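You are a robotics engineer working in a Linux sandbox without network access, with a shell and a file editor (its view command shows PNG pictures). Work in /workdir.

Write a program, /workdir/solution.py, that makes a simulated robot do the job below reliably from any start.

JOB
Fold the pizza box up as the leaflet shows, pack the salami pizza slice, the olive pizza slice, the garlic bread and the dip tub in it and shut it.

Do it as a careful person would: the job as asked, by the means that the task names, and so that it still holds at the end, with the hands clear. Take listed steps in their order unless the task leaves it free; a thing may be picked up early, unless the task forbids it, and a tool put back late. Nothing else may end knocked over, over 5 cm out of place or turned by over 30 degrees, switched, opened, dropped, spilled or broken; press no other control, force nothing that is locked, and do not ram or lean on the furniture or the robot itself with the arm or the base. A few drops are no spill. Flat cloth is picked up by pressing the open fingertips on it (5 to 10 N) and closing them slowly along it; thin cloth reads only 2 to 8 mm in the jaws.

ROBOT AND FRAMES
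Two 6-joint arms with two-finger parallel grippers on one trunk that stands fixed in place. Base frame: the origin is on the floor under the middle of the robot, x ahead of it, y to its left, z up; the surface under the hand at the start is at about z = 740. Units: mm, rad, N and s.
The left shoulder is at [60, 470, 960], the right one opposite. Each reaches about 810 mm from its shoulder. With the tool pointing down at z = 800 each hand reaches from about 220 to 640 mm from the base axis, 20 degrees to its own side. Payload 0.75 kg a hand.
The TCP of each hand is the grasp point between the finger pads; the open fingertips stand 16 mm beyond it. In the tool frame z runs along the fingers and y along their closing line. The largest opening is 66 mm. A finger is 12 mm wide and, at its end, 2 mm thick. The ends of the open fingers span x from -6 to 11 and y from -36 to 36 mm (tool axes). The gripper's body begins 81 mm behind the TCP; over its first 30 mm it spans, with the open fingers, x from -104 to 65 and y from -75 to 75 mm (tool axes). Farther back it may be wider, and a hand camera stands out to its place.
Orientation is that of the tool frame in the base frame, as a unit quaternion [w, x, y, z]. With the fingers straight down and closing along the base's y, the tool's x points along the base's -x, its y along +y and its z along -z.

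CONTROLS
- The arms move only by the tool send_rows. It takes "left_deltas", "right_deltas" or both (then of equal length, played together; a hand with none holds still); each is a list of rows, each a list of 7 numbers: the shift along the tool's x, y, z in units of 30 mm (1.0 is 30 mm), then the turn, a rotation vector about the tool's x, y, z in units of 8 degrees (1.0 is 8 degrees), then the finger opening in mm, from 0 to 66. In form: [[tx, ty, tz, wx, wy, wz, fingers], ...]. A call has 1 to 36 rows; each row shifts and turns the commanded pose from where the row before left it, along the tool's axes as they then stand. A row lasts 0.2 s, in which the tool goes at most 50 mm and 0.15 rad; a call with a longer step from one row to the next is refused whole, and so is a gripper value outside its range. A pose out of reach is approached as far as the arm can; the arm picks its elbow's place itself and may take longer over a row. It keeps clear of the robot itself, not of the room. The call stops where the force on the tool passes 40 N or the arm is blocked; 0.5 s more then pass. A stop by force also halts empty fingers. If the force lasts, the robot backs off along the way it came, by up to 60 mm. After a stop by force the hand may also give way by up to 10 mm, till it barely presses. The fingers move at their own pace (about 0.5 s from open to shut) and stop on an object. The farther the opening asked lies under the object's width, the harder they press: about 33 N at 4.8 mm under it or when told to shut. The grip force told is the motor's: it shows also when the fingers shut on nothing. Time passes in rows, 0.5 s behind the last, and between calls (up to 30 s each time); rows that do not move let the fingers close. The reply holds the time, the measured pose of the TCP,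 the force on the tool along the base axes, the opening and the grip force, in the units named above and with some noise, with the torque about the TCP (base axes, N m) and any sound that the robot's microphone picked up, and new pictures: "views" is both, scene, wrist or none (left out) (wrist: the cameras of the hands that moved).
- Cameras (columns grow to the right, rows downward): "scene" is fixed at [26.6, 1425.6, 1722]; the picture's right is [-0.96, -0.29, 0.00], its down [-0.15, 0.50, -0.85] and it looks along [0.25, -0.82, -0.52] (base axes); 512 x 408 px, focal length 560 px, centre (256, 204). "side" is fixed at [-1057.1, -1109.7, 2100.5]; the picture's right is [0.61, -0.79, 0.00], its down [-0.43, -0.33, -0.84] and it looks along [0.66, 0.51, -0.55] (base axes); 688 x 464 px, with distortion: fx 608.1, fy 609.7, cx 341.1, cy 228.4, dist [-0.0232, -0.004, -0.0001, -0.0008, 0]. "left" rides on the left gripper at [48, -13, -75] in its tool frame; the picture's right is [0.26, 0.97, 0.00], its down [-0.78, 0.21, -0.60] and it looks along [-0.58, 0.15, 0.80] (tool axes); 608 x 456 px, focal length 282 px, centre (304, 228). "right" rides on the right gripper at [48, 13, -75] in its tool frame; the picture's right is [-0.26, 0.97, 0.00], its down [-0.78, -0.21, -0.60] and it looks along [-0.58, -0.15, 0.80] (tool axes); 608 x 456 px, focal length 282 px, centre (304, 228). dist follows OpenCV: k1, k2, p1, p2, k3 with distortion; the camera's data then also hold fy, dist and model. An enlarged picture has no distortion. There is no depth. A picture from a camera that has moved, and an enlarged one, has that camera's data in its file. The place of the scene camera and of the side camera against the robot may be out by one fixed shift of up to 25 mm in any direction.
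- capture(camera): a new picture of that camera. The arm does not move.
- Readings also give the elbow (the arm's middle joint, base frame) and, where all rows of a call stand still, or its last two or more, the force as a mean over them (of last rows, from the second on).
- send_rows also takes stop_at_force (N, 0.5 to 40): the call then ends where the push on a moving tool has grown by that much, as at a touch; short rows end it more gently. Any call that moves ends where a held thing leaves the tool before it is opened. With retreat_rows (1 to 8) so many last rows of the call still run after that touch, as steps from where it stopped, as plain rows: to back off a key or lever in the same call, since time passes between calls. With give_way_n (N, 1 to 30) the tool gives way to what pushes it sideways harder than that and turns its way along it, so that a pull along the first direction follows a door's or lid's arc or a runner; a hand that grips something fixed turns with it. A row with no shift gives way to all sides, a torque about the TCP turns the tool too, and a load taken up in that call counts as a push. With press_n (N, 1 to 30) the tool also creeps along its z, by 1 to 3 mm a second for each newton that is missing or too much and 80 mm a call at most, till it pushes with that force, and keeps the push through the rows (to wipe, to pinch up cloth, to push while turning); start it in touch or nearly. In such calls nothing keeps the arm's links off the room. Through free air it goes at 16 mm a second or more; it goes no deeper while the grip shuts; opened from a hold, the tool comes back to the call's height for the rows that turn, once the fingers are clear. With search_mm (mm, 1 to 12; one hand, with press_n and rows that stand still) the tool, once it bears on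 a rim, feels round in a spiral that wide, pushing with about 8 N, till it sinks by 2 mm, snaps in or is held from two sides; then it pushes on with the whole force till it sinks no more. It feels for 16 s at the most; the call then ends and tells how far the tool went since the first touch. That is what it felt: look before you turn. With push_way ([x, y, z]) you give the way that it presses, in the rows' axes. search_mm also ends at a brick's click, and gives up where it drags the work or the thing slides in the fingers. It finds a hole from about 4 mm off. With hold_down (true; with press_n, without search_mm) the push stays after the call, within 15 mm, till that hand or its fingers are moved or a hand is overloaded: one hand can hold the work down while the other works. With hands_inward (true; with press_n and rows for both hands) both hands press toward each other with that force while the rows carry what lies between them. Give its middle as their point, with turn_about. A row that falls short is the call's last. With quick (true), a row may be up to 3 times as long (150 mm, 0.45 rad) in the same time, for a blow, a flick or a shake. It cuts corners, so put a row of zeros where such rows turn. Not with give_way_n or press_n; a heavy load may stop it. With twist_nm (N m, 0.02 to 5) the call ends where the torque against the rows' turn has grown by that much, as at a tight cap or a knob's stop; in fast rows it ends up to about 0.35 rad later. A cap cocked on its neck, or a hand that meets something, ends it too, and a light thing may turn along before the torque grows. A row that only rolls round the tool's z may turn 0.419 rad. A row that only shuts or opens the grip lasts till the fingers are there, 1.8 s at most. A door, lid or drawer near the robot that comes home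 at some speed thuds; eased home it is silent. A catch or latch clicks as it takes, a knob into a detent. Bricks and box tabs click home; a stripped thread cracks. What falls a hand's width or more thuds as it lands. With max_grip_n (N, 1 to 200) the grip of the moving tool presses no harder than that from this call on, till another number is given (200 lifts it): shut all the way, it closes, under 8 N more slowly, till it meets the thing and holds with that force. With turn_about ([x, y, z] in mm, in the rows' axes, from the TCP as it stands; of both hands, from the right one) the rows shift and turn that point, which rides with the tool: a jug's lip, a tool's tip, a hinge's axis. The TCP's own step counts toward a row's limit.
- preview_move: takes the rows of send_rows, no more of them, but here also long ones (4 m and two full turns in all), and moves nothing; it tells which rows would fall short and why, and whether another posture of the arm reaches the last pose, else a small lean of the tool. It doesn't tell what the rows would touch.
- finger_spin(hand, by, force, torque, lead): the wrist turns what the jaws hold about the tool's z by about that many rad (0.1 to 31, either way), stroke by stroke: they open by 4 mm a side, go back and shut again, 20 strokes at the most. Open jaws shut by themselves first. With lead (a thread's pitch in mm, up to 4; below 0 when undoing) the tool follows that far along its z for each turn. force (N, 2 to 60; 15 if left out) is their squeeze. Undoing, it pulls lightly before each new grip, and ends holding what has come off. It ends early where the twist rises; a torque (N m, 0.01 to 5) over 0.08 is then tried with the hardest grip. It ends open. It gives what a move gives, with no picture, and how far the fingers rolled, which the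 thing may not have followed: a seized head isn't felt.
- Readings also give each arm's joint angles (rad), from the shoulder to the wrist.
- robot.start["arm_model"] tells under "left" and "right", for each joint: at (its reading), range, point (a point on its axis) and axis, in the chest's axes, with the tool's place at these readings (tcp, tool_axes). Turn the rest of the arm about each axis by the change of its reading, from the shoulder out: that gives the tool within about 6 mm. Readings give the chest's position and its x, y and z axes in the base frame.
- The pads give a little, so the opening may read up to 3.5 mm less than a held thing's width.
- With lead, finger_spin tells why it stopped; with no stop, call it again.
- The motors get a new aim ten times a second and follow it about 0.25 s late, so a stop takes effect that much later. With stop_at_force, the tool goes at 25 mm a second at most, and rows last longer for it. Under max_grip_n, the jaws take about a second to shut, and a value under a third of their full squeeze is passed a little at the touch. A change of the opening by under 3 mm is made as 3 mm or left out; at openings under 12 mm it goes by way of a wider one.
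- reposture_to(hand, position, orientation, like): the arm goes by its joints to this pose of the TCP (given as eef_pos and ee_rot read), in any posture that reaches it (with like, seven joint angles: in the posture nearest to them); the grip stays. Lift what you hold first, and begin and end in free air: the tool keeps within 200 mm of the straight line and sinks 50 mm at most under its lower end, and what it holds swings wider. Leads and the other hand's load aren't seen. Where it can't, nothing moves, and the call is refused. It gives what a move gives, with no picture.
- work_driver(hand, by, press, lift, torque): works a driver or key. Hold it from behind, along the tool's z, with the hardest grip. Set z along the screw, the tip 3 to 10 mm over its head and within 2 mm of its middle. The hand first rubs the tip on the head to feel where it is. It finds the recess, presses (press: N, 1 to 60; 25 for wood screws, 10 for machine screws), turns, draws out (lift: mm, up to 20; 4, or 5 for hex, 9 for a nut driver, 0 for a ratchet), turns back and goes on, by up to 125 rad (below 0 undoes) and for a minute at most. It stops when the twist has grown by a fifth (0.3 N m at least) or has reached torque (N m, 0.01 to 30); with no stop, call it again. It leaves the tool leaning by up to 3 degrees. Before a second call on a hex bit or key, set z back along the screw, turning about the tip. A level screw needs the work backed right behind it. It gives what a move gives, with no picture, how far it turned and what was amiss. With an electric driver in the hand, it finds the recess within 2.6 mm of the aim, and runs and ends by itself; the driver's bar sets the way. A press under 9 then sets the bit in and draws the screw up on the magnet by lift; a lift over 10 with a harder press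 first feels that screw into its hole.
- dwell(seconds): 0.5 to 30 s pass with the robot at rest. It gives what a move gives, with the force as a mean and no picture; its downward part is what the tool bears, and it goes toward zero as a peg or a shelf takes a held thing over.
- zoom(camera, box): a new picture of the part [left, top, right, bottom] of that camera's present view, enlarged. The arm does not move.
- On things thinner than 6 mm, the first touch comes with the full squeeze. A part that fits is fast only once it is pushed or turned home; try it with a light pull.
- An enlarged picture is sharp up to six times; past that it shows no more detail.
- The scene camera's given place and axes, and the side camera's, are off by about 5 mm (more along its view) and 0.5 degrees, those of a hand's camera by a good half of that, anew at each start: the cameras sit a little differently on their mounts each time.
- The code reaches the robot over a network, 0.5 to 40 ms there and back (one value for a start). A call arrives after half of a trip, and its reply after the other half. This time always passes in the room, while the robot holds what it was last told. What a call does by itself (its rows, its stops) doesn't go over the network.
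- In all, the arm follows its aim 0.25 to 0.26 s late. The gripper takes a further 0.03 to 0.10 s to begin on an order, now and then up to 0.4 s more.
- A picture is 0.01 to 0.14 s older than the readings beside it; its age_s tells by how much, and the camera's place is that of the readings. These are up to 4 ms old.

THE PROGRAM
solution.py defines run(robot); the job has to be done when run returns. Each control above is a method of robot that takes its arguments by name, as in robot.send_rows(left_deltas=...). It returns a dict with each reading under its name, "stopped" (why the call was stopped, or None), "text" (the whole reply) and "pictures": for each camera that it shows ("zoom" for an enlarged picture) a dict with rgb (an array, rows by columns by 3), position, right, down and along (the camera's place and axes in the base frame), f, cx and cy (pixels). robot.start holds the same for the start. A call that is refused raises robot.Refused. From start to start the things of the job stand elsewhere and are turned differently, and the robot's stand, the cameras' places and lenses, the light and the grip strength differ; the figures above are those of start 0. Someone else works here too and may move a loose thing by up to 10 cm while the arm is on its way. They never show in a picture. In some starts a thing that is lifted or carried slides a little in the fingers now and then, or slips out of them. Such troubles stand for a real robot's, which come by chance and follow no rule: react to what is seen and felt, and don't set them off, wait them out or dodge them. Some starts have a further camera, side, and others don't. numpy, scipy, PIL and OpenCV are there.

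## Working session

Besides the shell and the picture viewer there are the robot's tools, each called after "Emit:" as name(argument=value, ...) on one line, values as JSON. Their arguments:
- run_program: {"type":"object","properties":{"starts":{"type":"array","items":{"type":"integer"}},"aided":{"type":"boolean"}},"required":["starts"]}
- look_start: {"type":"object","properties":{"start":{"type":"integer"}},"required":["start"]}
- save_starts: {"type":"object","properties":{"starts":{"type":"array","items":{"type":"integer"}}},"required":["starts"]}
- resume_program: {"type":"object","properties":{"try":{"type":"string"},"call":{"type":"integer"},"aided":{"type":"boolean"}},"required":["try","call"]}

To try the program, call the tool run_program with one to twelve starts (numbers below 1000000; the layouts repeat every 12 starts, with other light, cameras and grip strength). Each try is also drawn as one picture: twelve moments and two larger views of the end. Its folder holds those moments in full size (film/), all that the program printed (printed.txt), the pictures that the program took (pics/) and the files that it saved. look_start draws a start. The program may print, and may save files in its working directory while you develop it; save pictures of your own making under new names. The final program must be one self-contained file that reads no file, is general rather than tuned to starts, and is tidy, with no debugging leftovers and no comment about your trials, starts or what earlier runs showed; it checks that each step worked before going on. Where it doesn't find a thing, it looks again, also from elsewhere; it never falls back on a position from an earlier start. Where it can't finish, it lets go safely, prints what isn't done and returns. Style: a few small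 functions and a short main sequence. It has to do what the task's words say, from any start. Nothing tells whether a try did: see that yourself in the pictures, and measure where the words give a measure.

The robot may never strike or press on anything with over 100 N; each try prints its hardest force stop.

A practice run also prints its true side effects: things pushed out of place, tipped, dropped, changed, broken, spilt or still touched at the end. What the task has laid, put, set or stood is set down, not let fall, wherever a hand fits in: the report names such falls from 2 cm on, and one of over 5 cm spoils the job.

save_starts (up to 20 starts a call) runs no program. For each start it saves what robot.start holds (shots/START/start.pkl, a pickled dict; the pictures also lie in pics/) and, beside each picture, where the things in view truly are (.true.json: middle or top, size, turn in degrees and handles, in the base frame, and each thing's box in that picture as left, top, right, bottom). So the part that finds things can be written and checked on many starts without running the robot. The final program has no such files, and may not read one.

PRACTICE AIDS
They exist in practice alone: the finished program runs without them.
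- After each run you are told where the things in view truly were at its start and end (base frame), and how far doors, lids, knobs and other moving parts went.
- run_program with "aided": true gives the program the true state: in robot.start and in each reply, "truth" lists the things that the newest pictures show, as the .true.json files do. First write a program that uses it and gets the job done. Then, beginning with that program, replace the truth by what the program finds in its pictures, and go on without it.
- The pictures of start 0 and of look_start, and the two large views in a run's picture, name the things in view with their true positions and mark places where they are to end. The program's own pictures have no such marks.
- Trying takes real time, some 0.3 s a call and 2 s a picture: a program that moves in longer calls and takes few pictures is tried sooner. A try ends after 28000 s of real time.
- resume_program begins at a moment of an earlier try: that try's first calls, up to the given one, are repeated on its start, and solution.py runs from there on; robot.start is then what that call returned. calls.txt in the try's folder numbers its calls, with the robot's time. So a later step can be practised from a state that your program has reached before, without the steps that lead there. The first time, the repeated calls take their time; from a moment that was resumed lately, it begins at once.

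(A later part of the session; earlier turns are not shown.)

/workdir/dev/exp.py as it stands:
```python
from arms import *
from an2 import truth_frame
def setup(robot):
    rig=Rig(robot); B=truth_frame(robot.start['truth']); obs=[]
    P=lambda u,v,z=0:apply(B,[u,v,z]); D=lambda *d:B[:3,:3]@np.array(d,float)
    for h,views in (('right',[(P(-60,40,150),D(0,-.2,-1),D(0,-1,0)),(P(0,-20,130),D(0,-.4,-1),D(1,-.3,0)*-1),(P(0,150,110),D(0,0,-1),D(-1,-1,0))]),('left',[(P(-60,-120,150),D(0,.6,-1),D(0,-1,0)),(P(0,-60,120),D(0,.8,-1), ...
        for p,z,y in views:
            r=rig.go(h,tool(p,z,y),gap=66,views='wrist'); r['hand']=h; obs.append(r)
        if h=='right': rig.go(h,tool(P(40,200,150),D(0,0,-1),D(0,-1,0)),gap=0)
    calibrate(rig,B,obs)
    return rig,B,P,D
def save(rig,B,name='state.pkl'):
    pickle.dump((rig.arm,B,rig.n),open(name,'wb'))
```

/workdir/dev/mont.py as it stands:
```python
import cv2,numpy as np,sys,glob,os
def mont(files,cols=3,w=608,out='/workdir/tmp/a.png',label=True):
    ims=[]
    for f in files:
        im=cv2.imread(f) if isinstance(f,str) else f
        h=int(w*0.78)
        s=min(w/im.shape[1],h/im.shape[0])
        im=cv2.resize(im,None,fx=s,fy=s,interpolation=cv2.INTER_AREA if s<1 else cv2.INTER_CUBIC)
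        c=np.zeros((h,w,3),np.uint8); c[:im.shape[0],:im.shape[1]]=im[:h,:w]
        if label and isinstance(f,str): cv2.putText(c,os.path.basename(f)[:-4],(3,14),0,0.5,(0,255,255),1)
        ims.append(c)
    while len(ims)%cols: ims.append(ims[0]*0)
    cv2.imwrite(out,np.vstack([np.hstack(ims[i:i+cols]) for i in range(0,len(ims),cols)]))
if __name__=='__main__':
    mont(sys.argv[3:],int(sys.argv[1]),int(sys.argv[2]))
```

```bash
cd /workdir; head -24 runs/009*/printed.txt; python3 dev/mont.py 3 600 $(ls runs/009*/pics/*.png | tail -6)
```

```text
left 3 cal [ 0.5  0.4 -0.1 -0.6  1.6 -0.4 12.6  8.8  0.  -0.1  0.3 -0.   5.5 -1.6 -1.7  0.8  1.8  0. ] cost 92
right 3 cal [-0.7 -0.2 -0.   1.5  1.1 -1.9  0.8  1.  -0.  -0.  -0.1 -0.   0.9 -0.8  2.2  0.  -0.2 -0. ] cost 4
740 rail x right hand would fall short: row 23, 24, 25, 26, 27, 28, 29, 30, 31, 32, 33, 34, 35, 36 (row 23: the arm would meet the robot's body; short by 6.0 mm 
740 rail y right hand would fall short: row 27, 28, 29, 30, 31, 32, 33, 34, 35, 36 (row 27: the arm would meet the robot's body; short by 8.0 mm and 0.0 rad; no 
740 rail x 45 right hand would fall short: row 22, 23, 24, 25, 26, 27, 28, 29, 30, 31, 32, 33, 34, 35, 36 (row 22: the arm would meet the robot's body; short by 3.0
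760 rail x right hand would fall short: row 32, 33, 34, 35, 36 (row 32: the arm would meet the robot's body; short by 4.0 mm and 0.0 rad; no clear posture reache
760 rail y right hand would fall short: row 32, 33, 34, 35, 36 (row 32: the arm would meet the robot's body; short by 4.0 mm and 0.0 rad; no clear posture reache
760 rail x 45 right hand would fall short: row 22, 23, 24, 25, 26, 27, 28, 29, 30, 31, 32, 33, 34, 35, 36 (row 22: the arm would meet the robot's body; short by 3.0
780 rail x right hand would fall short: row 33, 34, 35, 36 (row 33: the arm would meet the robot's body; short by 5.0 mm and 0.0 rad; no clear posture reaches th
780 rail y right hand would fall short: row 34, 35, 36 (row 34: the arm would meet the robot's body; short by 5.0 mm and 0.0 rad; no clear posture reaches the la
780 rail x 45 right hand would fall short: row 32, 33, 34, 35, 36 (row 32: the arm would meet the robot's body; short by 6.0 mm and 0.0 rad; no clear posture reache
L above t 26.5 tip [ -9.2 -60.4  29.4] err [ 0.8 -0.4 -0.6] F [ 14.6 -11.9   4.1] {} ([463.0, -104.0, 741.0], 176.0, 0)
L z8 t 28.0 tip [-10.8 -58.6   9.3] err [-0.8  1.4  1.3] F [ 12.9 -10.4   6.3] {} ([463.0, -104.0, 741.0], 176.0, 0)
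L z0 t 28.9 tip [-11.2 -58.6   1.7] err [-1.2  1.4  1.7] F [ 11.6 -11.6   6.4] {} ([463.0, -104.0, 741.0], 176.0, 0)
L z-12 t 30.1 tip [-13.7 -55.4   0.8] err [-3.7  4.6 12.8] F [ 12.6 -11.6  13.1] {} ([465.0, -107.0, 741.0], 176.0, 0)
R above t 36.2 tip [156.   51.3  13.3] err [ 1.   1.3 -1.7] F [  1.3   2.3 -10.1] {} ([465.0, -107.0, 741.0], 176.0, 0)
R 155 5 t 37.3 tip [153.6  48.6   6.1] err [-1.4 -1.4  1.1] F [5.1 5.9 6.8] {} ([465.0, -108.0, 741.0], 176.0, 0)
R 155 0 t 38.2 tip [153.4  48.3   3.8] err [-1.6 -1.7  3.8] F [ 5.9  9.2 16.3] {} ([465.0, -108.0, 741.0], 176.0, 0)
R 155 -3 t 38.9 tip [153.3  48.2   3.7] err [-1.7 -1.8  6.7] F [ 7.8 14.4 25.8] {} ([465.0, -108.0, 741.0], 176.0, 0)
R 149 -3 t 39.9 tip [153.3  48.1   3.7] err [ 4.3 -1.9  6.7] F [17.6 19.  25.4] {} ([465.0, -108.0, 741.0], 176.0, 0)
   >> ['stops so far: 1, the hardest at 40 N', 'stopped in row 2 (right hand): the force on the tool passed its limit at 40 N (the readings are from after the stop); the commanded pose is now the measured one']
R 143 -3 t 40.8 tip [151.3  47.4   4.4] err [0. 0. 0.] F [-0.4 -0.3 -0.6] {} ([466.0, -108.0, 741.0], 176.0, 0)
   >> ['stops so far: 1, the hardest at 40 N']
R 143 4 t 42.0 tip [148.2  48.8   4. ] err [ 5.4 -1.2 -0.1] F [11.1  7.8  8.4] {} ([466.0, -108.0, 741.0], 176.0, 0)
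```

View /workdir/tmp/a.png

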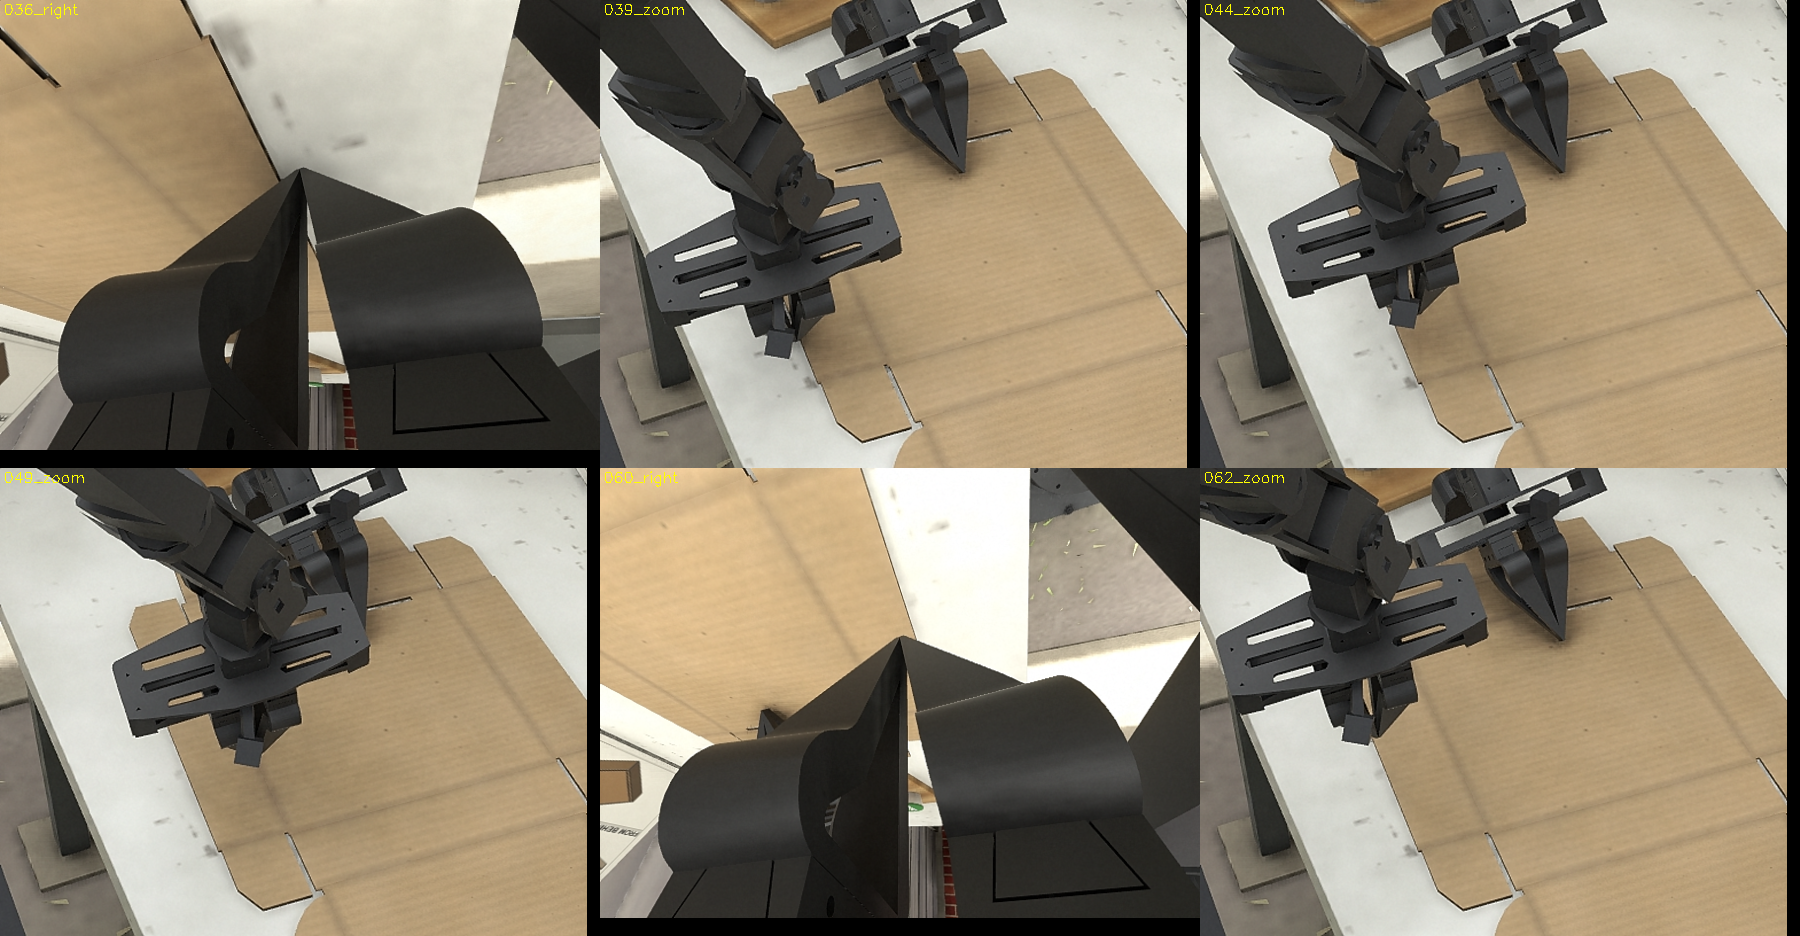

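```bash
cd /workdir; ls; ls dev runs; wc -l dev/*.py solution.py
```

```text
dev
pics
runs
shots
solution.py
start0
tmp
dev:
__pycache__
an1.py
an2.py
an3.py
an4.py
arms.py
base0.py
exp.py
kin.py
model.py
mont.py
proxy.py
top.py

runs:
002_start0
003_start1
004_start1
005_start1
006_start1
006_start2
006_start7
007_start11
008_start11
009_start11
   22 dev/an1.py
   69 dev/an2.py
   28 dev/an3.py
   27 dev/an4.py
  102 dev/arms.py
   18 dev/base0.py
   13 dev/exp.py
   35 dev/kin.py
   53 dev/model.py
   15 dev/mont.py
    8 dev/proxy.py
   17 dev/top.py
   32 solution.py
  439 total
```

```bash
cd /workdir; cat dev/kin.py dev/model.py dev/arms.py dev/exp.py dev/proxy.py; cat solution.py
```

```text
import numpy as np
from scipy.spatial.transform import Rotation as Rot
def rotvec(v): return Rot.from_rotvec(v).as_matrix()
def logrot(R): return Rot.from_matrix(R).as_rotvec()
def frame(R=np.eye(3),p=(0,0,0)):
    T=np.eye(4); T[:3,:3]=R; T[:3,3]=p; return T
def turn(axis,deg,point=(0,0,0)):
    R=rotvec(np.radians(deg)*np.array(axis,float)/np.linalg.norm(axis)); return frame(R,np.array(point)-R@np.array(point,float))
def reading(r,h):
    w,x,y,z=r[h+'_ee_rot']; return frame(Rot.from_quat([x,y,z,w]).as_matrix(),r[h+'_eef_pos'])
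J6=[0,1,3,4,5,6]
class Kin:
    def __init__(s,start,h):
        m=start['arm_model'][h]; c=np.array([0,0,960.])
        s.at=np.array(m['at'])[J6]; s.range=np.array(m['range'])[J6]
        s.point=np.array(m['point'])[J6]+c; ax=np.array(m['axis'])[J6]; s.axis=ax/np.linalg.norm(ax,axis=1)[:,None]
        s.home=frame(Rot.from_matrix(np.array(m['tool_axes']).T).as_matrix(),np.array(m['tcp'])+c)
    def fk(s,q,jac=False):
        T=np.eye(4); P=[];A=[]
        Rs=rotvec(s.axis*(q-s.at)[:,None])
        for R,p,a in zip(Rs,s.point,s.axis):
            P.append(T[:3,:3]@p+T[:3,3]); A.append(T[:3,:3]@a)
            T=T@frame(R,p-R@p)
        T=T@s.home
        if not jac: return T
        A=np.array(A); return T,np.vstack([np.cross(A,T[:3,3]-np.array(P)).T,A.T])
    def ik(s,T,q):
        q=np.array(q,float)
        for _ in range(40):
            F,J=s.fk(q,True); J=J.copy(); J[3:]*=200
            e=np.r_[T[:3,3]-F[:3,3],200*logrot(T[:3,:3]@F[:3,:3].T)]
            if np.linalg.norm(e)<.02: break
            d=np.linalg.solve(J.T@J+4*np.eye(6),J.T@e)
            q=np.clip(q+d*min(1,.4/np.abs(d).max()),s.range[:,0],s.range[:,1])
        return q,np.linalg.norm(e)
import numpy as np, cv2
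from kin import *
TABLE=740.; HALF=1.5
def mirror(poly): return [(-u,v) for u,v in poly[::-1]]
def both(half): return half+mirror(half)
def _panels():
    P={'base':(None,(0,0),(1,0),both([(96.5,-101.7),(96.5,101.7)])),
       'front':('base',(0,-101.7),(-1,0),both([(98.2,-151.1),(98.2,-101.7)])),
       'top':('front',(0,-149.6),(-1,0),both([(94.2,-156.4),(94.2,-151.1)])),
       'inner':('top',(0,-156.4),(-1,0),both([(36,-204),(38,-207.2),(68,-207.2),(70,-204),(90.8,-204),(94,-156.4)])),
       'back':('base',(0,101.7),(1,0),both([(96.8,101.7),(96.8,151.3)])),
       'lid':('back',(0,149.8),(1,0),both([(93.3,151.3),(93.3,344.5)])),
       'flap':('lid',(0,343),(1,0),both([(87.8,344.5),(76,383.5)]))}
    for s,n in ((1,'near'),(-1,'far')):
        m=(lambda p:p) if s>0 else mirror
        P[n+' side']=('base',(s*96.5,0),(0,-s),m([(96.5,-99.7),(144.8,-99.7),(144.8,99.7),(96.5,99.7)]))
        P[n+' front ear']=(n+' side',(0,-98.2),(-1,0),m([(100.5,-159.5),(132.8,-159.5),(142.8,-139.5),(142.8,-99.7),(100.5,-99.7)]))
        P[n+' back ear']=(n+' side',(0,98.2),(1,0),m([(100.5,99.7),(142.8,99.7),(142.8,135),(132.8,153.7),(100.5,153.7)]))
        P[n+' wing']=('lid',(s*91.7,0),(0,-s),m([(93.3,156),(102,159),(111.8,166),(122,181),(132.4,200),(132.4,321.7),(93.3,337)]))
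    return P
PANELS=_panels()
def panel_frames(ang):
    F={}
    for n,(par,piv,ax,_) in PANELS.items():
        F[n]=frame(p=(0,0,HALF)) if par is None else F[par]@turn((*ax,0),ang.get(n,0),(*piv,0))
    return F
def apply(T,X): return np.asarray(X,float)@T[:3,:3].T+T[:3,3]
def cam_frame(pic): return frame(Rot.from_matrix(np.array([pic['right'],pic['down'],pic['along']]).T).as_matrix(),pic['position'])
def project(pic,C,X):
    Y=(X-C[:3,3])@C[:3,:3]; z=np.maximum(Y[...,2],1e-3)
    return np.stack([pic['cx']-.5+pic['f']*Y[...,0]/z,pic['cy']-.5+pic.get('fy',pic['f'])*Y[...,1]/z],-1)
def flat_outline(step=4.):
    """Points, directions and outward normals along the free edges of the flat blank."""
    pts=[];dirs=[]
    polys=[np.array(p[3],'f4') for p in PANELS.values()]
    for poly in polys:
        for a,b in zip(poly,np.roll(poly,-1,0)):
            L=np.linalg.norm(b-a); d=(b-a)/L; n=max(1,int(L/step))
            for t in (np.arange(n)+.5)/n:
                p=a+t*(b-a); o=np.array([d[1],-d[0]])
                if L>3 and all(cv2.pointPolygonTest(q,tuple(map(float,p+k*o)),False)<0 for q in polys for k in (1,3,6)):
                    pts.append(p); dirs.append(d)
    return np.array(pts,float),np.array(dirs,float)
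def draw(pic,C,B,ang,col=(0,0,255),S=2):
    im=cv2.resize(np.ascontiguousarray(pic['rgb'][...,::-1]),None,fx=S,fy=S,interpolation=cv2.INTER_CUBIC)
    for n,F in panel_frames(ang).items():
        P=np.array(PANELS[n][3],float); P=np.vstack([a+(b-a)*np.linspace(0,1,12)[:,None] for a,b in zip(P,np.roll(P,-1,0))])
        X=apply(B@F,np.c_[P,np.full(len(P),HALF)])
        ok=((X-C[:3,3])@C[:3,2])>20
        x=(project(pic,C,X)+.5)*S-.5
        for i in range(len(x)-1):
            if ok[i] and ok[i+1]: cv2.line(im,tuple((x[i]*8).astype(int)),tuple((x[i+1]*8).astype(int)),col,1,cv2.LINE_AA,3)
    return im
import numpy as np, cv2, pickle
from model import *
np.set_printoptions(precision=1,suppress=True,linewidth=170)
SLACK=np.radians([.17,.95,.48,.14,.3,.23])
TIP=np.array([2.,0,16])
def unit(v): v=np.array(v,float); return v/np.linalg.norm(v)
def inv(T): return np.linalg.inv(T)
def small(d): return frame(rotvec(np.radians(d[3:6])),d[:3])
def tool(tip,z,y,at=TIP):
    """Tool pose that puts its point `at` on tip, fingers along z, closing along y."""
    z=unit(z); y=unit(y-z*(z@y)); R=np.c_[np.cross(y,z),y,z]
    return frame(R,np.array(tip,float)-R@np.array(at,float))
def between(A,B,step=20,deg=5,at=TIP):
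    a,b=apply(A,at),apply(B,at); w=logrot(A[:3,:3].T@B[:3,:3])
    n=max(1,int(np.ceil(max(np.linalg.norm(b-a)/step,np.degrees(np.linalg.norm(w))/deg)-1e-6)))
    out=[]
    for t in np.arange(1,n+1)/n:
        R=A[:3,:3]@rotvec(w*t); out.append(frame(R,a+t*(b-a)-R@at))
    return out
class Arm(Kin):
    def __init__(s,start,h):
        super().__init__(start,h); s.name=h
        s.cal=np.zeros(18)   # joint offsets, base shift/tilt, camera mount
        s.read(start); s.qc=s.q.copy(); s.side=np.zeros(6); s.gap=66.; s.aim=s.pose(); s.qa=s.q.copy()
    def read(s,r):
        s.q=s.ik(reading(r,s.name),np.array(r[s.name+'_joint angles'])[J6])[0]; s.force=np.array(r[s.name+'_contact_force']); s.opening=r[s.name+'_finger_gap']
    def base(s):
        p=frame(p=s.point[1]); return p@small(s.cal[6:12])@inv(p)
    def pose(s,q=None): return s.base()@s.fk((s.q if q is None else q)+np.radians(s.cal[:6]))
    def joints(s,T,q):
        o=np.radians(s.cal[:6]); q,e=s.ik(inv(s.base())@T,q+o); return q-o,e
    def rows(s,path):
        out=[]; C=s.fk(s.qc)
        for T,gap in path:
            q,e=s.joints(T,s.qa)
            if e>1 and not getattr(s,'warned',0): s.warned=1; print('   !! out of reach',s.name,round(e,1),apply(T,TIP))
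            s.side=np.clip(s.side+(q-s.qa)/np.radians(.12),-1,1)
            s.qa=q; s.qc=q+SLACK*s.side; N=s.fk(s.qc); D=inv(C)@N
            n=int(max(np.linalg.norm(D[:3,3])/48,np.linalg.norm(logrot(D[:3,:3]))/.145))+1
            for M in ([N] if n==1 else [frame(C[:3,:3]@rotvec(logrot(D[:3,:3])*t),C[:3,3]+t*(N[:3,3]-C[:3,3])) for t in np.arange(1,n+1)/n]):
                D=inv(C)@M; C=M
                out.append([*map(float,D[:3,3]/30),*map(float,np.degrees(logrot(D[:3,:3]))/8),float(gap)])
            s.aim=T; s.gap=gap
        return out
class Rig:
    def __init__(s,robot):
        s.robot=robot; s.last=robot.start; s.arm={h:Arm(robot.start,h) for h in ('left','right')}; s.n=0
    def play(s,paths,free=False,**k):
        q0={h:s.arm[h].q for h in paths}
        rows={h:s.arm[h].rows(p) for h,p in paths.items()}; n=max(map(len,rows.values()))
        for h in rows: rows[h]+=[[0.]*6+[float(s.arm[h].gap)]]*(n-len(rows[h]))
        for i in range(0,n,36):
            kk={a:b for a,b in k.items() if a!='views' or i+36>=n}
            r=s.last=s.robot.send_rows(**{h+'_deltas':v[i:i+36] for h,v in rows.items()},**kk); s.n+=1
            for a in s.arm.values(): a.read(r)
            odd=[l for l in r['text'].split('\n') if not l.startswith(('t:','left_','right_','chest','left joints','right joints'))]
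            if odd: print('   >>',odd)
            if r['stopped']:
                for h in paths:
                    a=s.arm[h]; a.qc=a.q.copy(); a.qa=a.q.copy(); a.side*=0; a.aim=a.pose()
                return r
        if free:
            for h in paths:
                a=s.arm[h]; moved=(abs(a.side)>.99)&(abs(a.q-q0[h])>np.radians(.3))
                a.qc=np.where(moved,a.q+SLACK*a.side,a.qc); a.qa=a.q.copy()
                a.side=np.clip((a.qc-a.q)/SLACK,-1,1)
        return r
    def go(s,h,T,gap=None,step=22,deg=6,tol=None,**k):
        a=s.arm[h]; gap=a.gap if gap is None else gap
        for i in range(3):
            r=s.play({h:[(M,gap) for M in between(a.aim,T,step,deg)]},free=True,**k)
            if not r['stopped'] and (tol is None or np.linalg.norm(s.err(h,T))<tol): break
        return r
    def err(s,h,T=None):
        a=s.arm[h]; return apply(a.pose(),TIP)-apply(a.aim if T is None else T,TIP)
def calibrate(rig,B,obs):
    """dev: batch calibration against a known blank pose"""
    from scipy.optimize import least_squares
    from an2 import fit
    for h,a in rig.arm.items():
        D=[]
        for r in obs:
            if h in r['pictures'] and r.get('hand',h)==h:
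                pic=r['pictures'][h]; C0=cam_frame(pic); C,n,med,cov=fit(pic,C0,B)
                if n>70: D.append((a.ik(reading(r,h),np.array(r[h+'_joint angles'])[J6])[0],inv(reading(r,h))@C0,C,np.linalg.cholesky(inv(cov*.1+np.diag([.4,.4,.4,.1,.1,.1])**2)).T))
        sd=np.array([1,.4,.4,2,2,3, 4,4,2,.2,.2,.2, 2,2,3,.3,.3,.3])
        def res(y):
            a.cal=y*sd; out=[y]
            for q,M,C,W in D:
                P=a.pose(q)@small(a.cal[12:])@M; out.append(W@np.r_[C[:3,3]-P[:3,3],np.degrees(logrot(C[:3,:3]@P[:3,:3].T))])
            return np.concatenate(out)
        x=least_squares(res,np.zeros(18),loss='soft_l1',f_scale=3); a.cal=x.x*sd; a.aim=a.pose(a.qa)
        print(h,len(D),'cal',a.cal,'cost',round(x.cost))
def hinges(r): return {t['name'][10:]:round(t['now']) for t in r['truth'] if 'now' in t and abs(t['now'])>.6}
def boxpos(r):
    t=[t for t in r['truth'] if t['name']=='pizza box']
    return (t[0]['centre'],t[0]['yaw'],t[0]['tilt']) if t else None
def zoom_at(robot,P,half,cam='scene'):
    pic=robot.start['pictures'][cam] if cam in robot.start['pictures'] else robot.capture(camera=cam)['pictures'][cam]
    d=np.array(P)-pic['position']; z=d@pic['along']
    u=pic['cx']+pic['f']*(d@pic['right'])/z; v=pic['cy']+pic['f']*(d@pic['down'])/z; h=half*pic['f']/z; H,W=pic['rgb'].shape[:2]
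    return robot.zoom(camera=cam,box=[int(max(0,u-h)),int(max(0,v-h*.8)),int(min(W,u+h)),int(min(H,v+h*.8))])
from arms import *
from an2 import truth_frame
def setup(robot):
    rig=Rig(robot); B=truth_frame(robot.start['truth']); obs=[]
    P=lambda u,v,z=0:apply(B,[u,v,z]); D=lambda *d:B[:3,:3]@np.array(d,float)
    for h,views in (('right',[(P(-60,40,150),D(0,-.2,-1),D(0,-1,0)),(P(0,-20,130),D(0,-.4,-1),D(1,-.3,0)*-1),(P(0,150,110),D(0,0,-1),D(-1,-1,0))]),('left',[(P(-60,-120,150),D(0,.6,-1),D(0,-1,0)),(P(0,-60,120),D(0,.8,-1),D(1,-.3,0)),(P(-40,-150,100),D(0,.3,-1),D(.5,-1,0))])):
        for p,z,y in views:
            r=rig.go(h,tool(p,z,y),gap=66,views='wrist'); r['hand']=h; obs.append(r)
        if h=='right': rig.go(h,tool(P(40,200,150),D(0,0,-1),D(0,-1,0)),gap=0)
    calibrate(rig,B,obs)
    return rig,B,P,D
def save(rig,B,name='state.pkl'):
    pickle.dump((rig.arm,B,rig.n),open(name,'wb'))
class Proxy:
    """dev: counts calls"""
    def __init__(s,robot,n=0): s._r=robot; s.n=n; s.start=robot.start; s.Refused=robot.Refused
    def __getattr__(s,k):
        f=getattr(s._r,k)
        def g(**kw):
            r=f(**kw); s.n+=1; return r
        return g
import sys,time; sys.path.insert(0,'/workdir/dev')
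from exp import *
def run(robot):
    rig,B,P,D=setup(robot); Bi=inv(B)
    def rep(s,h,r):
        print(s,'t',r['t'],'tip',apply(Bi,apply(rig.arm[h].pose(),TIP)),'err',B[:3,:3].T@rig.err(h),'F',B[:3,:3].T@rig.arm[h].force,hinges(r),boxpos(r))
    def probe(h,A,Bb):
        a=rig.arm[h]; C=a.fk(a.qc); rows=[]
        for N in [frame(A[:3,:3],A[:3,3]+[0,0,0])]+between(A,Bb,5,90)[:35]:
            Dd=inv(C)@N; C=N; rows.append([*map(float,Dd[:3,3]/30),*map(float,np.degrees(logrot(Dd[:3,:3]))/8),0.])
        t=robot.preview_move(**{h+'_deltas':rows})['text']; return t[:150]
    for z in (740,760,780):
      for nm,y,zz in (('rail x',(-1,0,0),(0,0,-1)),('rail y',(0,1,0),(0,0,-1)),('rail x 45',(-1,0,0),(0,1,-1))):
        print(z,nm,probe('right',tool((350,-150,z),np.array(zz,float),np.array(y,float)),tool((175,-150,z),np.array(zz,float),np.array(y,float))))
    zl,yl=D(-.2,.8,-1),D(1,0,0)
    r=rig.go('left',tool(P(-10,-60,30),zl,yl),gap=0,tol=1.5); rep('L above','left',r)
    for z in (8,0,-12):
        r=rig.play({'left':[(T,0) for T in between(rig.arm['left'].aim,tool(P(-10,-60,z),zl,yl),5)]}); rep(f'L z{z}','left',r)
    a=np.radians(8); zr,yr=D(-np.sin(a),-.3,-np.cos(a)),D(1,0,0)
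    r=rig.go('right',tool(P(160,50,60),zr,yr),gap=0)
    r=rig.go('right',tool(P(155,50,15),zr,yr),gap=0,tol=1.5); rep('R above','right',r)
    def to(u,z,step=4,**k):
        r=rig.play({'right':[(T,0) for T in between(rig.arm['right'].aim,tool(P(u,50,z),zr,yr),step)]},**k); rep(f'R {u:.0f} {z:.0f}','right',r)
    to(155,5); to(155,0); to(155,-3); to(149,-3); to(143,-3,views='wrist')
    for th in (5,10,20,30,45,60,75,90,105,120):
        rr=46.5 if th<25 else 40
        to(96.5+rr*np.cos(np.radians(th)),rr*np.sin(np.radians(th)))
        if th in (10,45,90): zoom_at(robot,P(60,0,30),200)
    for th in (110,100,90,80,70,60,50):
        to(96.5+rr*np.cos(np.radians(th)),rr*np.sin(np.radians(th)))
    to(150,80,15,views='wrist'); zoom_at(robot,P(60,0,30),200)
    for i in range(2): print(hinges(robot.dwell(seconds=10)))
```

```bash
cd /workdir; cat dev/an2.py dev/mont.py; ls runs/009_start11 runs/009_start11/pics | head -60; cat runs/009_start11/printed.txt | cut -c1-220
```

```text
import sys; sys.path.insert(0,'dev')
import pickle,time
from model import *
from mont import mont
from scipy.ndimage import map_coordinates
np.set_printoptions(precision=1,suppress=True,linewidth=170)
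PTS,DIRS=flat_outline()
def cardness(rgb):
    f=cv2.GaussianBlur(rgb.astype('f4'),(0,0),.7)+4
    return np.log(f[...,0]/f[...,2]), f.max(2)
def fit(pic,C0,B,sched=(50,40,30,20,14,10,6,4,3,3)):
    c,v=cardness(pic['rgb']); H,W=c.shape
    blue=cv2.GaussianBlur(pic['rgb'][...,2].astype('f4'),(0,0),.7)
    C=C0.copy()
    N=np.c_[DIRS[:,1],-DIRS[:,0],0*DIRS[:,0]]@B[:3,:3].T
    for L in sched:
        X=apply(B,np.c_[PTS,np.full(len(PTS),3.)]); X[((C[:3,3]-X)*N).sum(1)>0,2]-=3
        D=np.c_[DIRS,0*DIRS[:,0]]@B[:3,:3].T
        x=project(pic,C,X); d=project(pic,C,X+D)-x; d/=np.linalg.norm(d,axis=1)[:,None]+1e-9; n=np.c_[-d[:,1],d[:,0]]
        n*=np.sign(((project(pic,C,X+N)-x)*n).sum(1))[:,None]
        t=np.arange(-L-3,L+3.1,1.)
        S=(x[:,None]+n[:,None]*t[:,None]).astype('f4')
        get=lambda im:cv2.remap(im,S[...,0],S[...,1],cv2.INTER_LINEAR,borderValue=np.nan)
        pc,pv,pb=get(c),get(v),get(blue)
        g=(pb[:,4:-2]-pb[:,2:-4])/(pb[:,6:]+10)
        good=(pc[:,:-6]-pc[:,6:]>.2)&(pv[:,:-6]>45)&(pb[:,6:]>1.25*pb[:,:-6])&(pv[:,6:]>90)
        g=np.where(good,np.nan_to_num(g),0)
        sc=g*np.exp(-.5*(t[3:-3]/(L*.8))**2); k=np.clip(sc.argmax(1),1,g.shape[1]-2); i=np.arange(len(k))
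        ok=(g[i,k]>.08)&((X-C[:3,3])@C[:3,2]>30)
        a,b,e=g[i,k-1],g[i,k],g[i,k+1]
        off=t[3:-3][k]+np.clip(.5*(a-e)/np.minimum(a-2*b+e,-1e-6),-.5,.5)
        if ok.sum()<12: return C,0,99,None
        tgt=x+n*off[:,None]
        for it in range(3):
            J=[];x0=project(pic,C,X[ok])
            for j in range(6):
                dd=np.zeros(6);dd[j]=1e-2
                J.append(((project(pic,step(C,dd),X[ok])-x0)*n[ok]).sum(1)/1e-2)
            J=np.array(J).T; r=((tgt[ok]-x0)*n[ok]).sum(1); s=max(L/4,.6)
            w=1/(1+(r/s)**2)**2/s**2/4
            pr=np.r_[C0[:3,3]-C[:3,3],np.degrees(logrot(C0[:3,:3]@C[:3,:3].T))]; Wp=np.diag(1/np.array([12,12,12,4,4,4.])**2)
            A=J.T@(J*w[:,None])+Wp
            C=step(C,np.linalg.solve(A,J.T@(w*r)+Wp@pr))
    return C,(abs(r)<1).sum(),np.median(abs(r)),np.linalg.inv(A)
def step(C,d): return frame(rotvec(np.radians(d[3:]))@C[:3,:3],C[:3,3]+d[:3])
def truth_frame(tr):
    T={t['name']:t for t in tr}; b=T['pizza box']
    loc={'right side':(96.5,0),'left side':(-96.5,0),'front wall':(0,-101.7),'back wall':(0,101.7),'inner wall':(0,-156.4),'wall top':(0,-149.6),'right front ear':(121.2,-98.2),'left front ear':(-121.2,-98.2),'right back ear':(121.2,98.2),'left back ear':(-121.2,98.2),'lid':(0,149.8),'lid flap':(0,343)}
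    a=[(0,0)];w=[b['centre'][:2]]
    for n,p in loc.items():
        if 'pizza box '+n in T: a.append(p); w.append(T['pizza box '+n]['pivot'][:2])
    a=np.array(a,float);w=np.array(w,float); za=(a-a.mean(0))@[1,1j]; zw=(w-w.mean(0))@[1,1j]
    th=np.angle((zw*za.conj()).sum()); B=turn((0,0,1),np.degrees(th)); B[:2,3]=w.mean(0)-B[:2,:2]@a.mean(0); B[2,3]=TABLE
    return B
if __name__=='__main__':
  out=[]
  for st in (1,2,7):
    L=pickle.load(open(f'runs/006_start{st}/log.pkl','rb'))
    B=truth_frame([t for r in L for t in r['truth']]); ims=[]
    for k,r in enumerate(L[1:]):
        if not r['pictures']: continue
        h=r['cmd'][0]; pic=r['pictures'][h]; C0=cam_frame(pic)
        C,n,med,cov=fit(pic,C0,B); T=reading(r,h); Tt=C@np.linalg.inv(C0)@T
        if cov is None: continue
        if st==1: print(st,h,n,round(med,2),'tcp',Tt[:3,3]-T[:3,3],'rot',np.degrees(logrot(C[:3,:3]@C0[:3,:3].T)),'sd',np.sqrt(np.diag(cov)))
        ims.append(draw(pic,C,B,{},S=1)); 
        out.append(dict(st=st,h=h,n=n,med=med,cov=cov,C=C,C0=C0,T=T,q=np.array(r[h+'_joint angles'])[J6],qp=np.array(L[k][h+'_joint angles'])[J6],start={'arm_model':L[0]['arm_model']},gap=r[h+'_finger_gap']))
    if st==1: mont(ims[::3][:12],4,480)
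  pickle.dump(out,open('tmp/poses.pkl','wb'))
import cv2,numpy as np,sys,glob,os
def mont(files,cols=3,w=608,out='/workdir/tmp/a.png',label=True):
    ims=[]
    for f in files:
        im=cv2.imread(f) if isinstance(f,str) else f
        h=int(w*0.78)
        s=min(w/im.shape[1],h/im.shape[0])
        im=cv2.resize(im,None,fx=s,fy=s,interpolation=cv2.INTER_AREA if s<1 else cv2.INTER_CUBIC)
        c=np.zeros((h,w,3),np.uint8); c[:im.shape[0],:im.shape[1]]=im[:h,:w]
        if label and isinstance(f,str): cv2.putText(c,os.path.basename(f)[:-4],(3,14),0,0.5,(0,255,255),1)
        ims.append(c)
    while len(ims)%cols: ims.append(ims[0]*0)
    cv2.imwrite(out,np.vstack([np.hstack(ims[i:i+cols]) for i in range(0,len(ims),cols)]))
if __name__=='__main__':
    mont(sys.argv[3:],int(sys.argv[1]),int(sys.argv[2]))
runs/009_start11:
calls.txt
film
film.png
pics
printed.txt
solution.py

runs/009_start11/pics:
000_left.json
000_left.png
000_right.json
000_right.png
000_scene.json
000_scene.png
000_side.json
000_side.png
001_right.json
001_right.png
002_right.json
002_right.png
004_right.json
004_right.png
006_left.json
006_left.png
008_left.json
008_left.png
009_left.json
009_left.png
036_right.json
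036_right.png
039_zoom.json
039_zoom.png
044_zoom.json
044_zoom.png
049_zoom.json
049_zoom.png
060_right.json
060_right.png
062_zoom.json
062_zoom.png
left 3 cal [ 0.5  0.4 -0.1 -0.6  1.6 -0.4 12.6  8.8  0.  -0.1  0.3 -0.   5.5 -1.6 -1.7  0.8  1.8  0. ] cost 92
right 3 cal [-0.7 -0.2 -0.   1.5  1.1 -1.9  0.8  1.  -0.  -0.  -0.1 -0.   0.9 -0.8  2.2  0.  -0.2 -0. ] cost 4
740 rail x right hand would fall short: row 23, 24, 25, 26, 27, 28, 29, 30, 31, 32, 33, 34, 35, 36 (row 23: the arm would meet the robot's body; short by 6.0 mm 
740 rail y right hand would fall short: row 27, 28, 29, 30, 31, 32, 33, 34, 35, 36 (row 27: the arm would meet the robot's body; short by 8.0 mm and 0.0 rad; no 
740 rail x 45 right hand would fall short: row 22, 23, 24, 25, 26, 27, 28, 29, 30, 31, 32, 33, 34, 35, 36 (row 22: the arm would meet the robot's body; short by 3.0
760 rail x right hand would fall short: row 32, 33, 34, 35, 36 (row 32: the arm would meet the robot's body; short by 4.0 mm and 0.0 rad; no clear posture reache
760 rail y right hand would fall short: row 32, 33, 34, 35, 36 (row 32: the arm would meet the robot's body; short by 4.0 mm and 0.0 rad; no clear posture reache
760 rail x 45 right hand would fall short: row 22, 23, 24, 25, 26, 27, 28, 29, 30, 31, 32, 33, 34, 35, 36 (row 22: the arm would meet the robot's body; short by 3.0
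780 rail x right hand would fall short: row 33, 34, 35, 36 (row 33: the arm would meet the robot's body; short by 5.0 mm and 0.0 rad; no clear posture reaches th
780 rail y right hand would fall short: row 34, 35, 36 (row 34: the arm would meet the robot's body; short by 5.0 mm and 0.0 rad; no clear posture reaches the la
780 rail x 45 right hand would fall short: row 32, 33, 34, 35, 36 (row 32: the arm would meet the robot's body; short by 6.0 mm and 0.0 rad; no clear posture reache
L above t 26.5 tip [ -9.2 -60.4  29.4] err [ 0.8 -0.4 -0.6] F [ 14.6 -11.9   4.1] {} ([463.0, -104.0, 741.0], 176.0, 0)
L z8 t 28.0 tip [-10.8 -58.6   9.3] err [-0.8  1.4  1.3] F [ 12.9 -10.4   6.3] {} ([463.0, -104.0, 741.0], 176.0, 0)
L z0 t 28.9 tip [-11.2 -58.6   1.7] err [-1.2  1.4  1.7] F [ 11.6 -11.6   6.4] {} ([463.0, -104.0, 741.0], 176.0, 0)
L z-12 t 30.1 tip [-13.7 -55.4   0.8] err [-3.7  4.6 12.8] F [ 12.6 -11.6  13.1] {} ([465.0, -107.0, 741.0], 176.0, 0)
R above t 36.2 tip [156.   51.3  13.3] err [ 1.   1.3 -1.7] F [  1.3   2.3 -10.1] {} ([465.0, -107.0, 741.0], 176.0, 0)
R 155 5 t 37.3 tip [153.6  48.6   6.1] err [-1.4 -1.4  1.1] F [5.1 5.9 6.8] {} ([465.0, -108.0, 741.0], 176.0, 0)
R 155 0 t 38.2 tip [153.4  48.3   3.8] err [-1.6 -1.7  3.8] F [ 5.9  9.2 16.3] {} ([465.0, -108.0, 741.0], 176.0, 0)
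R 155 -3 t 38.9 tip [153.3  48.2   3.7] err [-1.7 -1.8  6.7] F [ 7.8 14.4 25.8] {} ([465.0, -108.0, 741.0], 176.0, 0)
R 149 -3 t 39.9 tip [153.3  48.1   3.7] err [ 4.3 -1.9  6.7] F [17.6 19.  25.4] {} ([465.0, -108.0, 741.0], 176.0, 0)
   >> ['stops so far: 1, the hardest at 40 N', 'stopped in row 2 (right hand): the force on the tool passed its limit at 40 N (the readings are from after the stop); the commanded pose is now the measured one']
R 143 -3 t 40.8 tip [151.3  47.4   4.4] err [0. 0. 0.] F [-0.4 -0.3 -0.6] {} ([466.0, -108.0, 741.0], 176.0, 0)
   >> ['stops so far: 1, the hardest at 40 N']
R 143 4 t 42.0 tip [148.2  48.8   4. ] err [ 5.4 -1.2 -0.1] F [11.1  7.8  8.4] {} ([466.0, -108.0, 741.0], 176.0, 0)
   >> ['stops so far: 1, the hardest at 40 N']
R 142 8 t 42.9 tip [144.5  52.6   4.4] err [ 2.2  2.6 -3.6] F [-0.7 -1.8 -9.4] {} ([466.0, -108.0, 742.0], 176.0, 0)
   >> ['stops so far: 1, the hardest at 40 N']
R 140 16 t 44.0 tip [143.1  52.4  11.7] err [ 2.9  2.4 -4.2] F [  1.6   1.2 -11.2] {} ([466.0, -108.0, 741.0], 176.0, 0)
   >> ['stops so far: 1, the hardest at 40 N']
R 131 20 t 45.1 tip [134.   52.   16.3] err [ 2.8  2.  -3.7] F [ 2.2  0.9 -9.1] {} ([466.0, -108.0, 741.0], 176.0, 0)
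   >> ['stops so far: 1, the hardest at 40 N']
R 125 28 t 46.2 tip [128.   52.2  24. ] err [ 3.2  2.2 -4.3] F [  1.3   0.6 -10.7] {} ([466.0, -108.0, 741.0], 176.0, 0)
   >> ['stops so far: 1, the hardest at 40 N']
R 116 35 t 47.4 tip [119.6  52.   30.6] err [ 3.1  2.  -4.1] F [ 2.   0.5 -9.6] {} ([466.0, -108.0, 741.0], 176.0, 0)
   >> ['stops so far: 1, the hardest at 40 N']
R 107 39 t 48.6 tip [109.6  51.6  35.8] err [ 2.8  1.6 -2.8] F [6.6 7.5 1.7] {} ([466.0, -108.0, 741.0], 176.0, 0)
   >> ['stops so far: 1, the hardest at 40 N']
R 96 40 t 49.7 tip [99.8 51.  37.1] err [ 3.3  1.  -2.9] F [9.3 8.3 3.7] {} ([466.0, -108.0, 741.0], 176.0, 0)
   >> ['stops so far: 1, the hardest at 40 N']
R 86 39 t 50.9 tip [89.4 51.  35.8] err [ 3.3  1.  -2.8] F [10.2  8.1  3.9] {} ([466.0, -108.0, 741.0], 176.0, 0)
   >> ['stops so far: 1, the hardest at 40 N']
R 76 35 t 52.0 tip [80.2 51.1 31.6] err [ 3.7  1.1 -3. ] F [9.5 8.2 4.3] {} ([466.0, -108.0, 741.0], 176.0, 0)
   >> ['stops so far: 1, the hardest at 40 N']
R 83 38 t 52.9 tip [86.8 52.5 31.6] err [ 4.   2.5 -6. ] F [-11.   -9.   -8.5] {} ([466.0, -108.0, 741.0], 176.0, 0)
   >> ['stops so far: 1, the hardest at 40 N']
R 90 39 t 53.8 tip [92.4 52.3 33.4] err [ 2.8  2.3 -6. ] F [-9.1 -9.5 -7.7] {} ([466.0, -108.0, 741.0], 176.0, 0)
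   >> ['stops so far: 1, the hardest at 40 N']
R 96 40 t 54.8 tip [99.4 52.5 34.2] err [ 2.9  2.5 -5.8] F [-10.3  -9.7  -8.1] {} ([466.0, -108.0, 741.0], 176.0, 0)
   >> ['stops so far: 1, the hardest at 40 N']
R 103 39 t 55.7 tip [106.4  51.8  33.6] err [ 3.   1.8 -5.7] F [-10.  -10.   -7.5] {} ([466.0, -108.0, 741.0], 176.0, 0)
   >> ['stops so far: 1, the hardest at 40 N']
R 110 38 t 56.6 tip [113.6  52.9  32.5] err [ 3.4  2.9 -5.1] F [-9.8 -9.2 -7.8] {} ([466.0, -108.0, 741.0], 176.0, 0)
   >> ['stops so far: 1, the hardest at 40 N']
R 116 35 t 57.5 tip [119.7  52.5  30.2] err [ 3.2  2.5 -4.4] F [-9.  -9.2 -8.4] {} ([466.0, -108.0, 741.0], 176.0, 0)
   >> ['stops so far: 1, the hardest at 40 N']
R 122 31 t 58.4 tip [125.2  52.9  26.6] err [ 3.   2.9 -4. ] F [-5.5 -4.5 -0.8] {} ([466.0, -108.0, 741.0], 176.0, 0)
   >> ['stops so far: 1, the hardest at 40 N']
R 150 80 t 59.8 tip [152.8  53.5  75.3] err [ 2.8  3.5 -4.7] F [-7.5 -9.1 -7.4] {} ([466.0, -108.0, 741.0], 176.0, 0)
{}
{}
```

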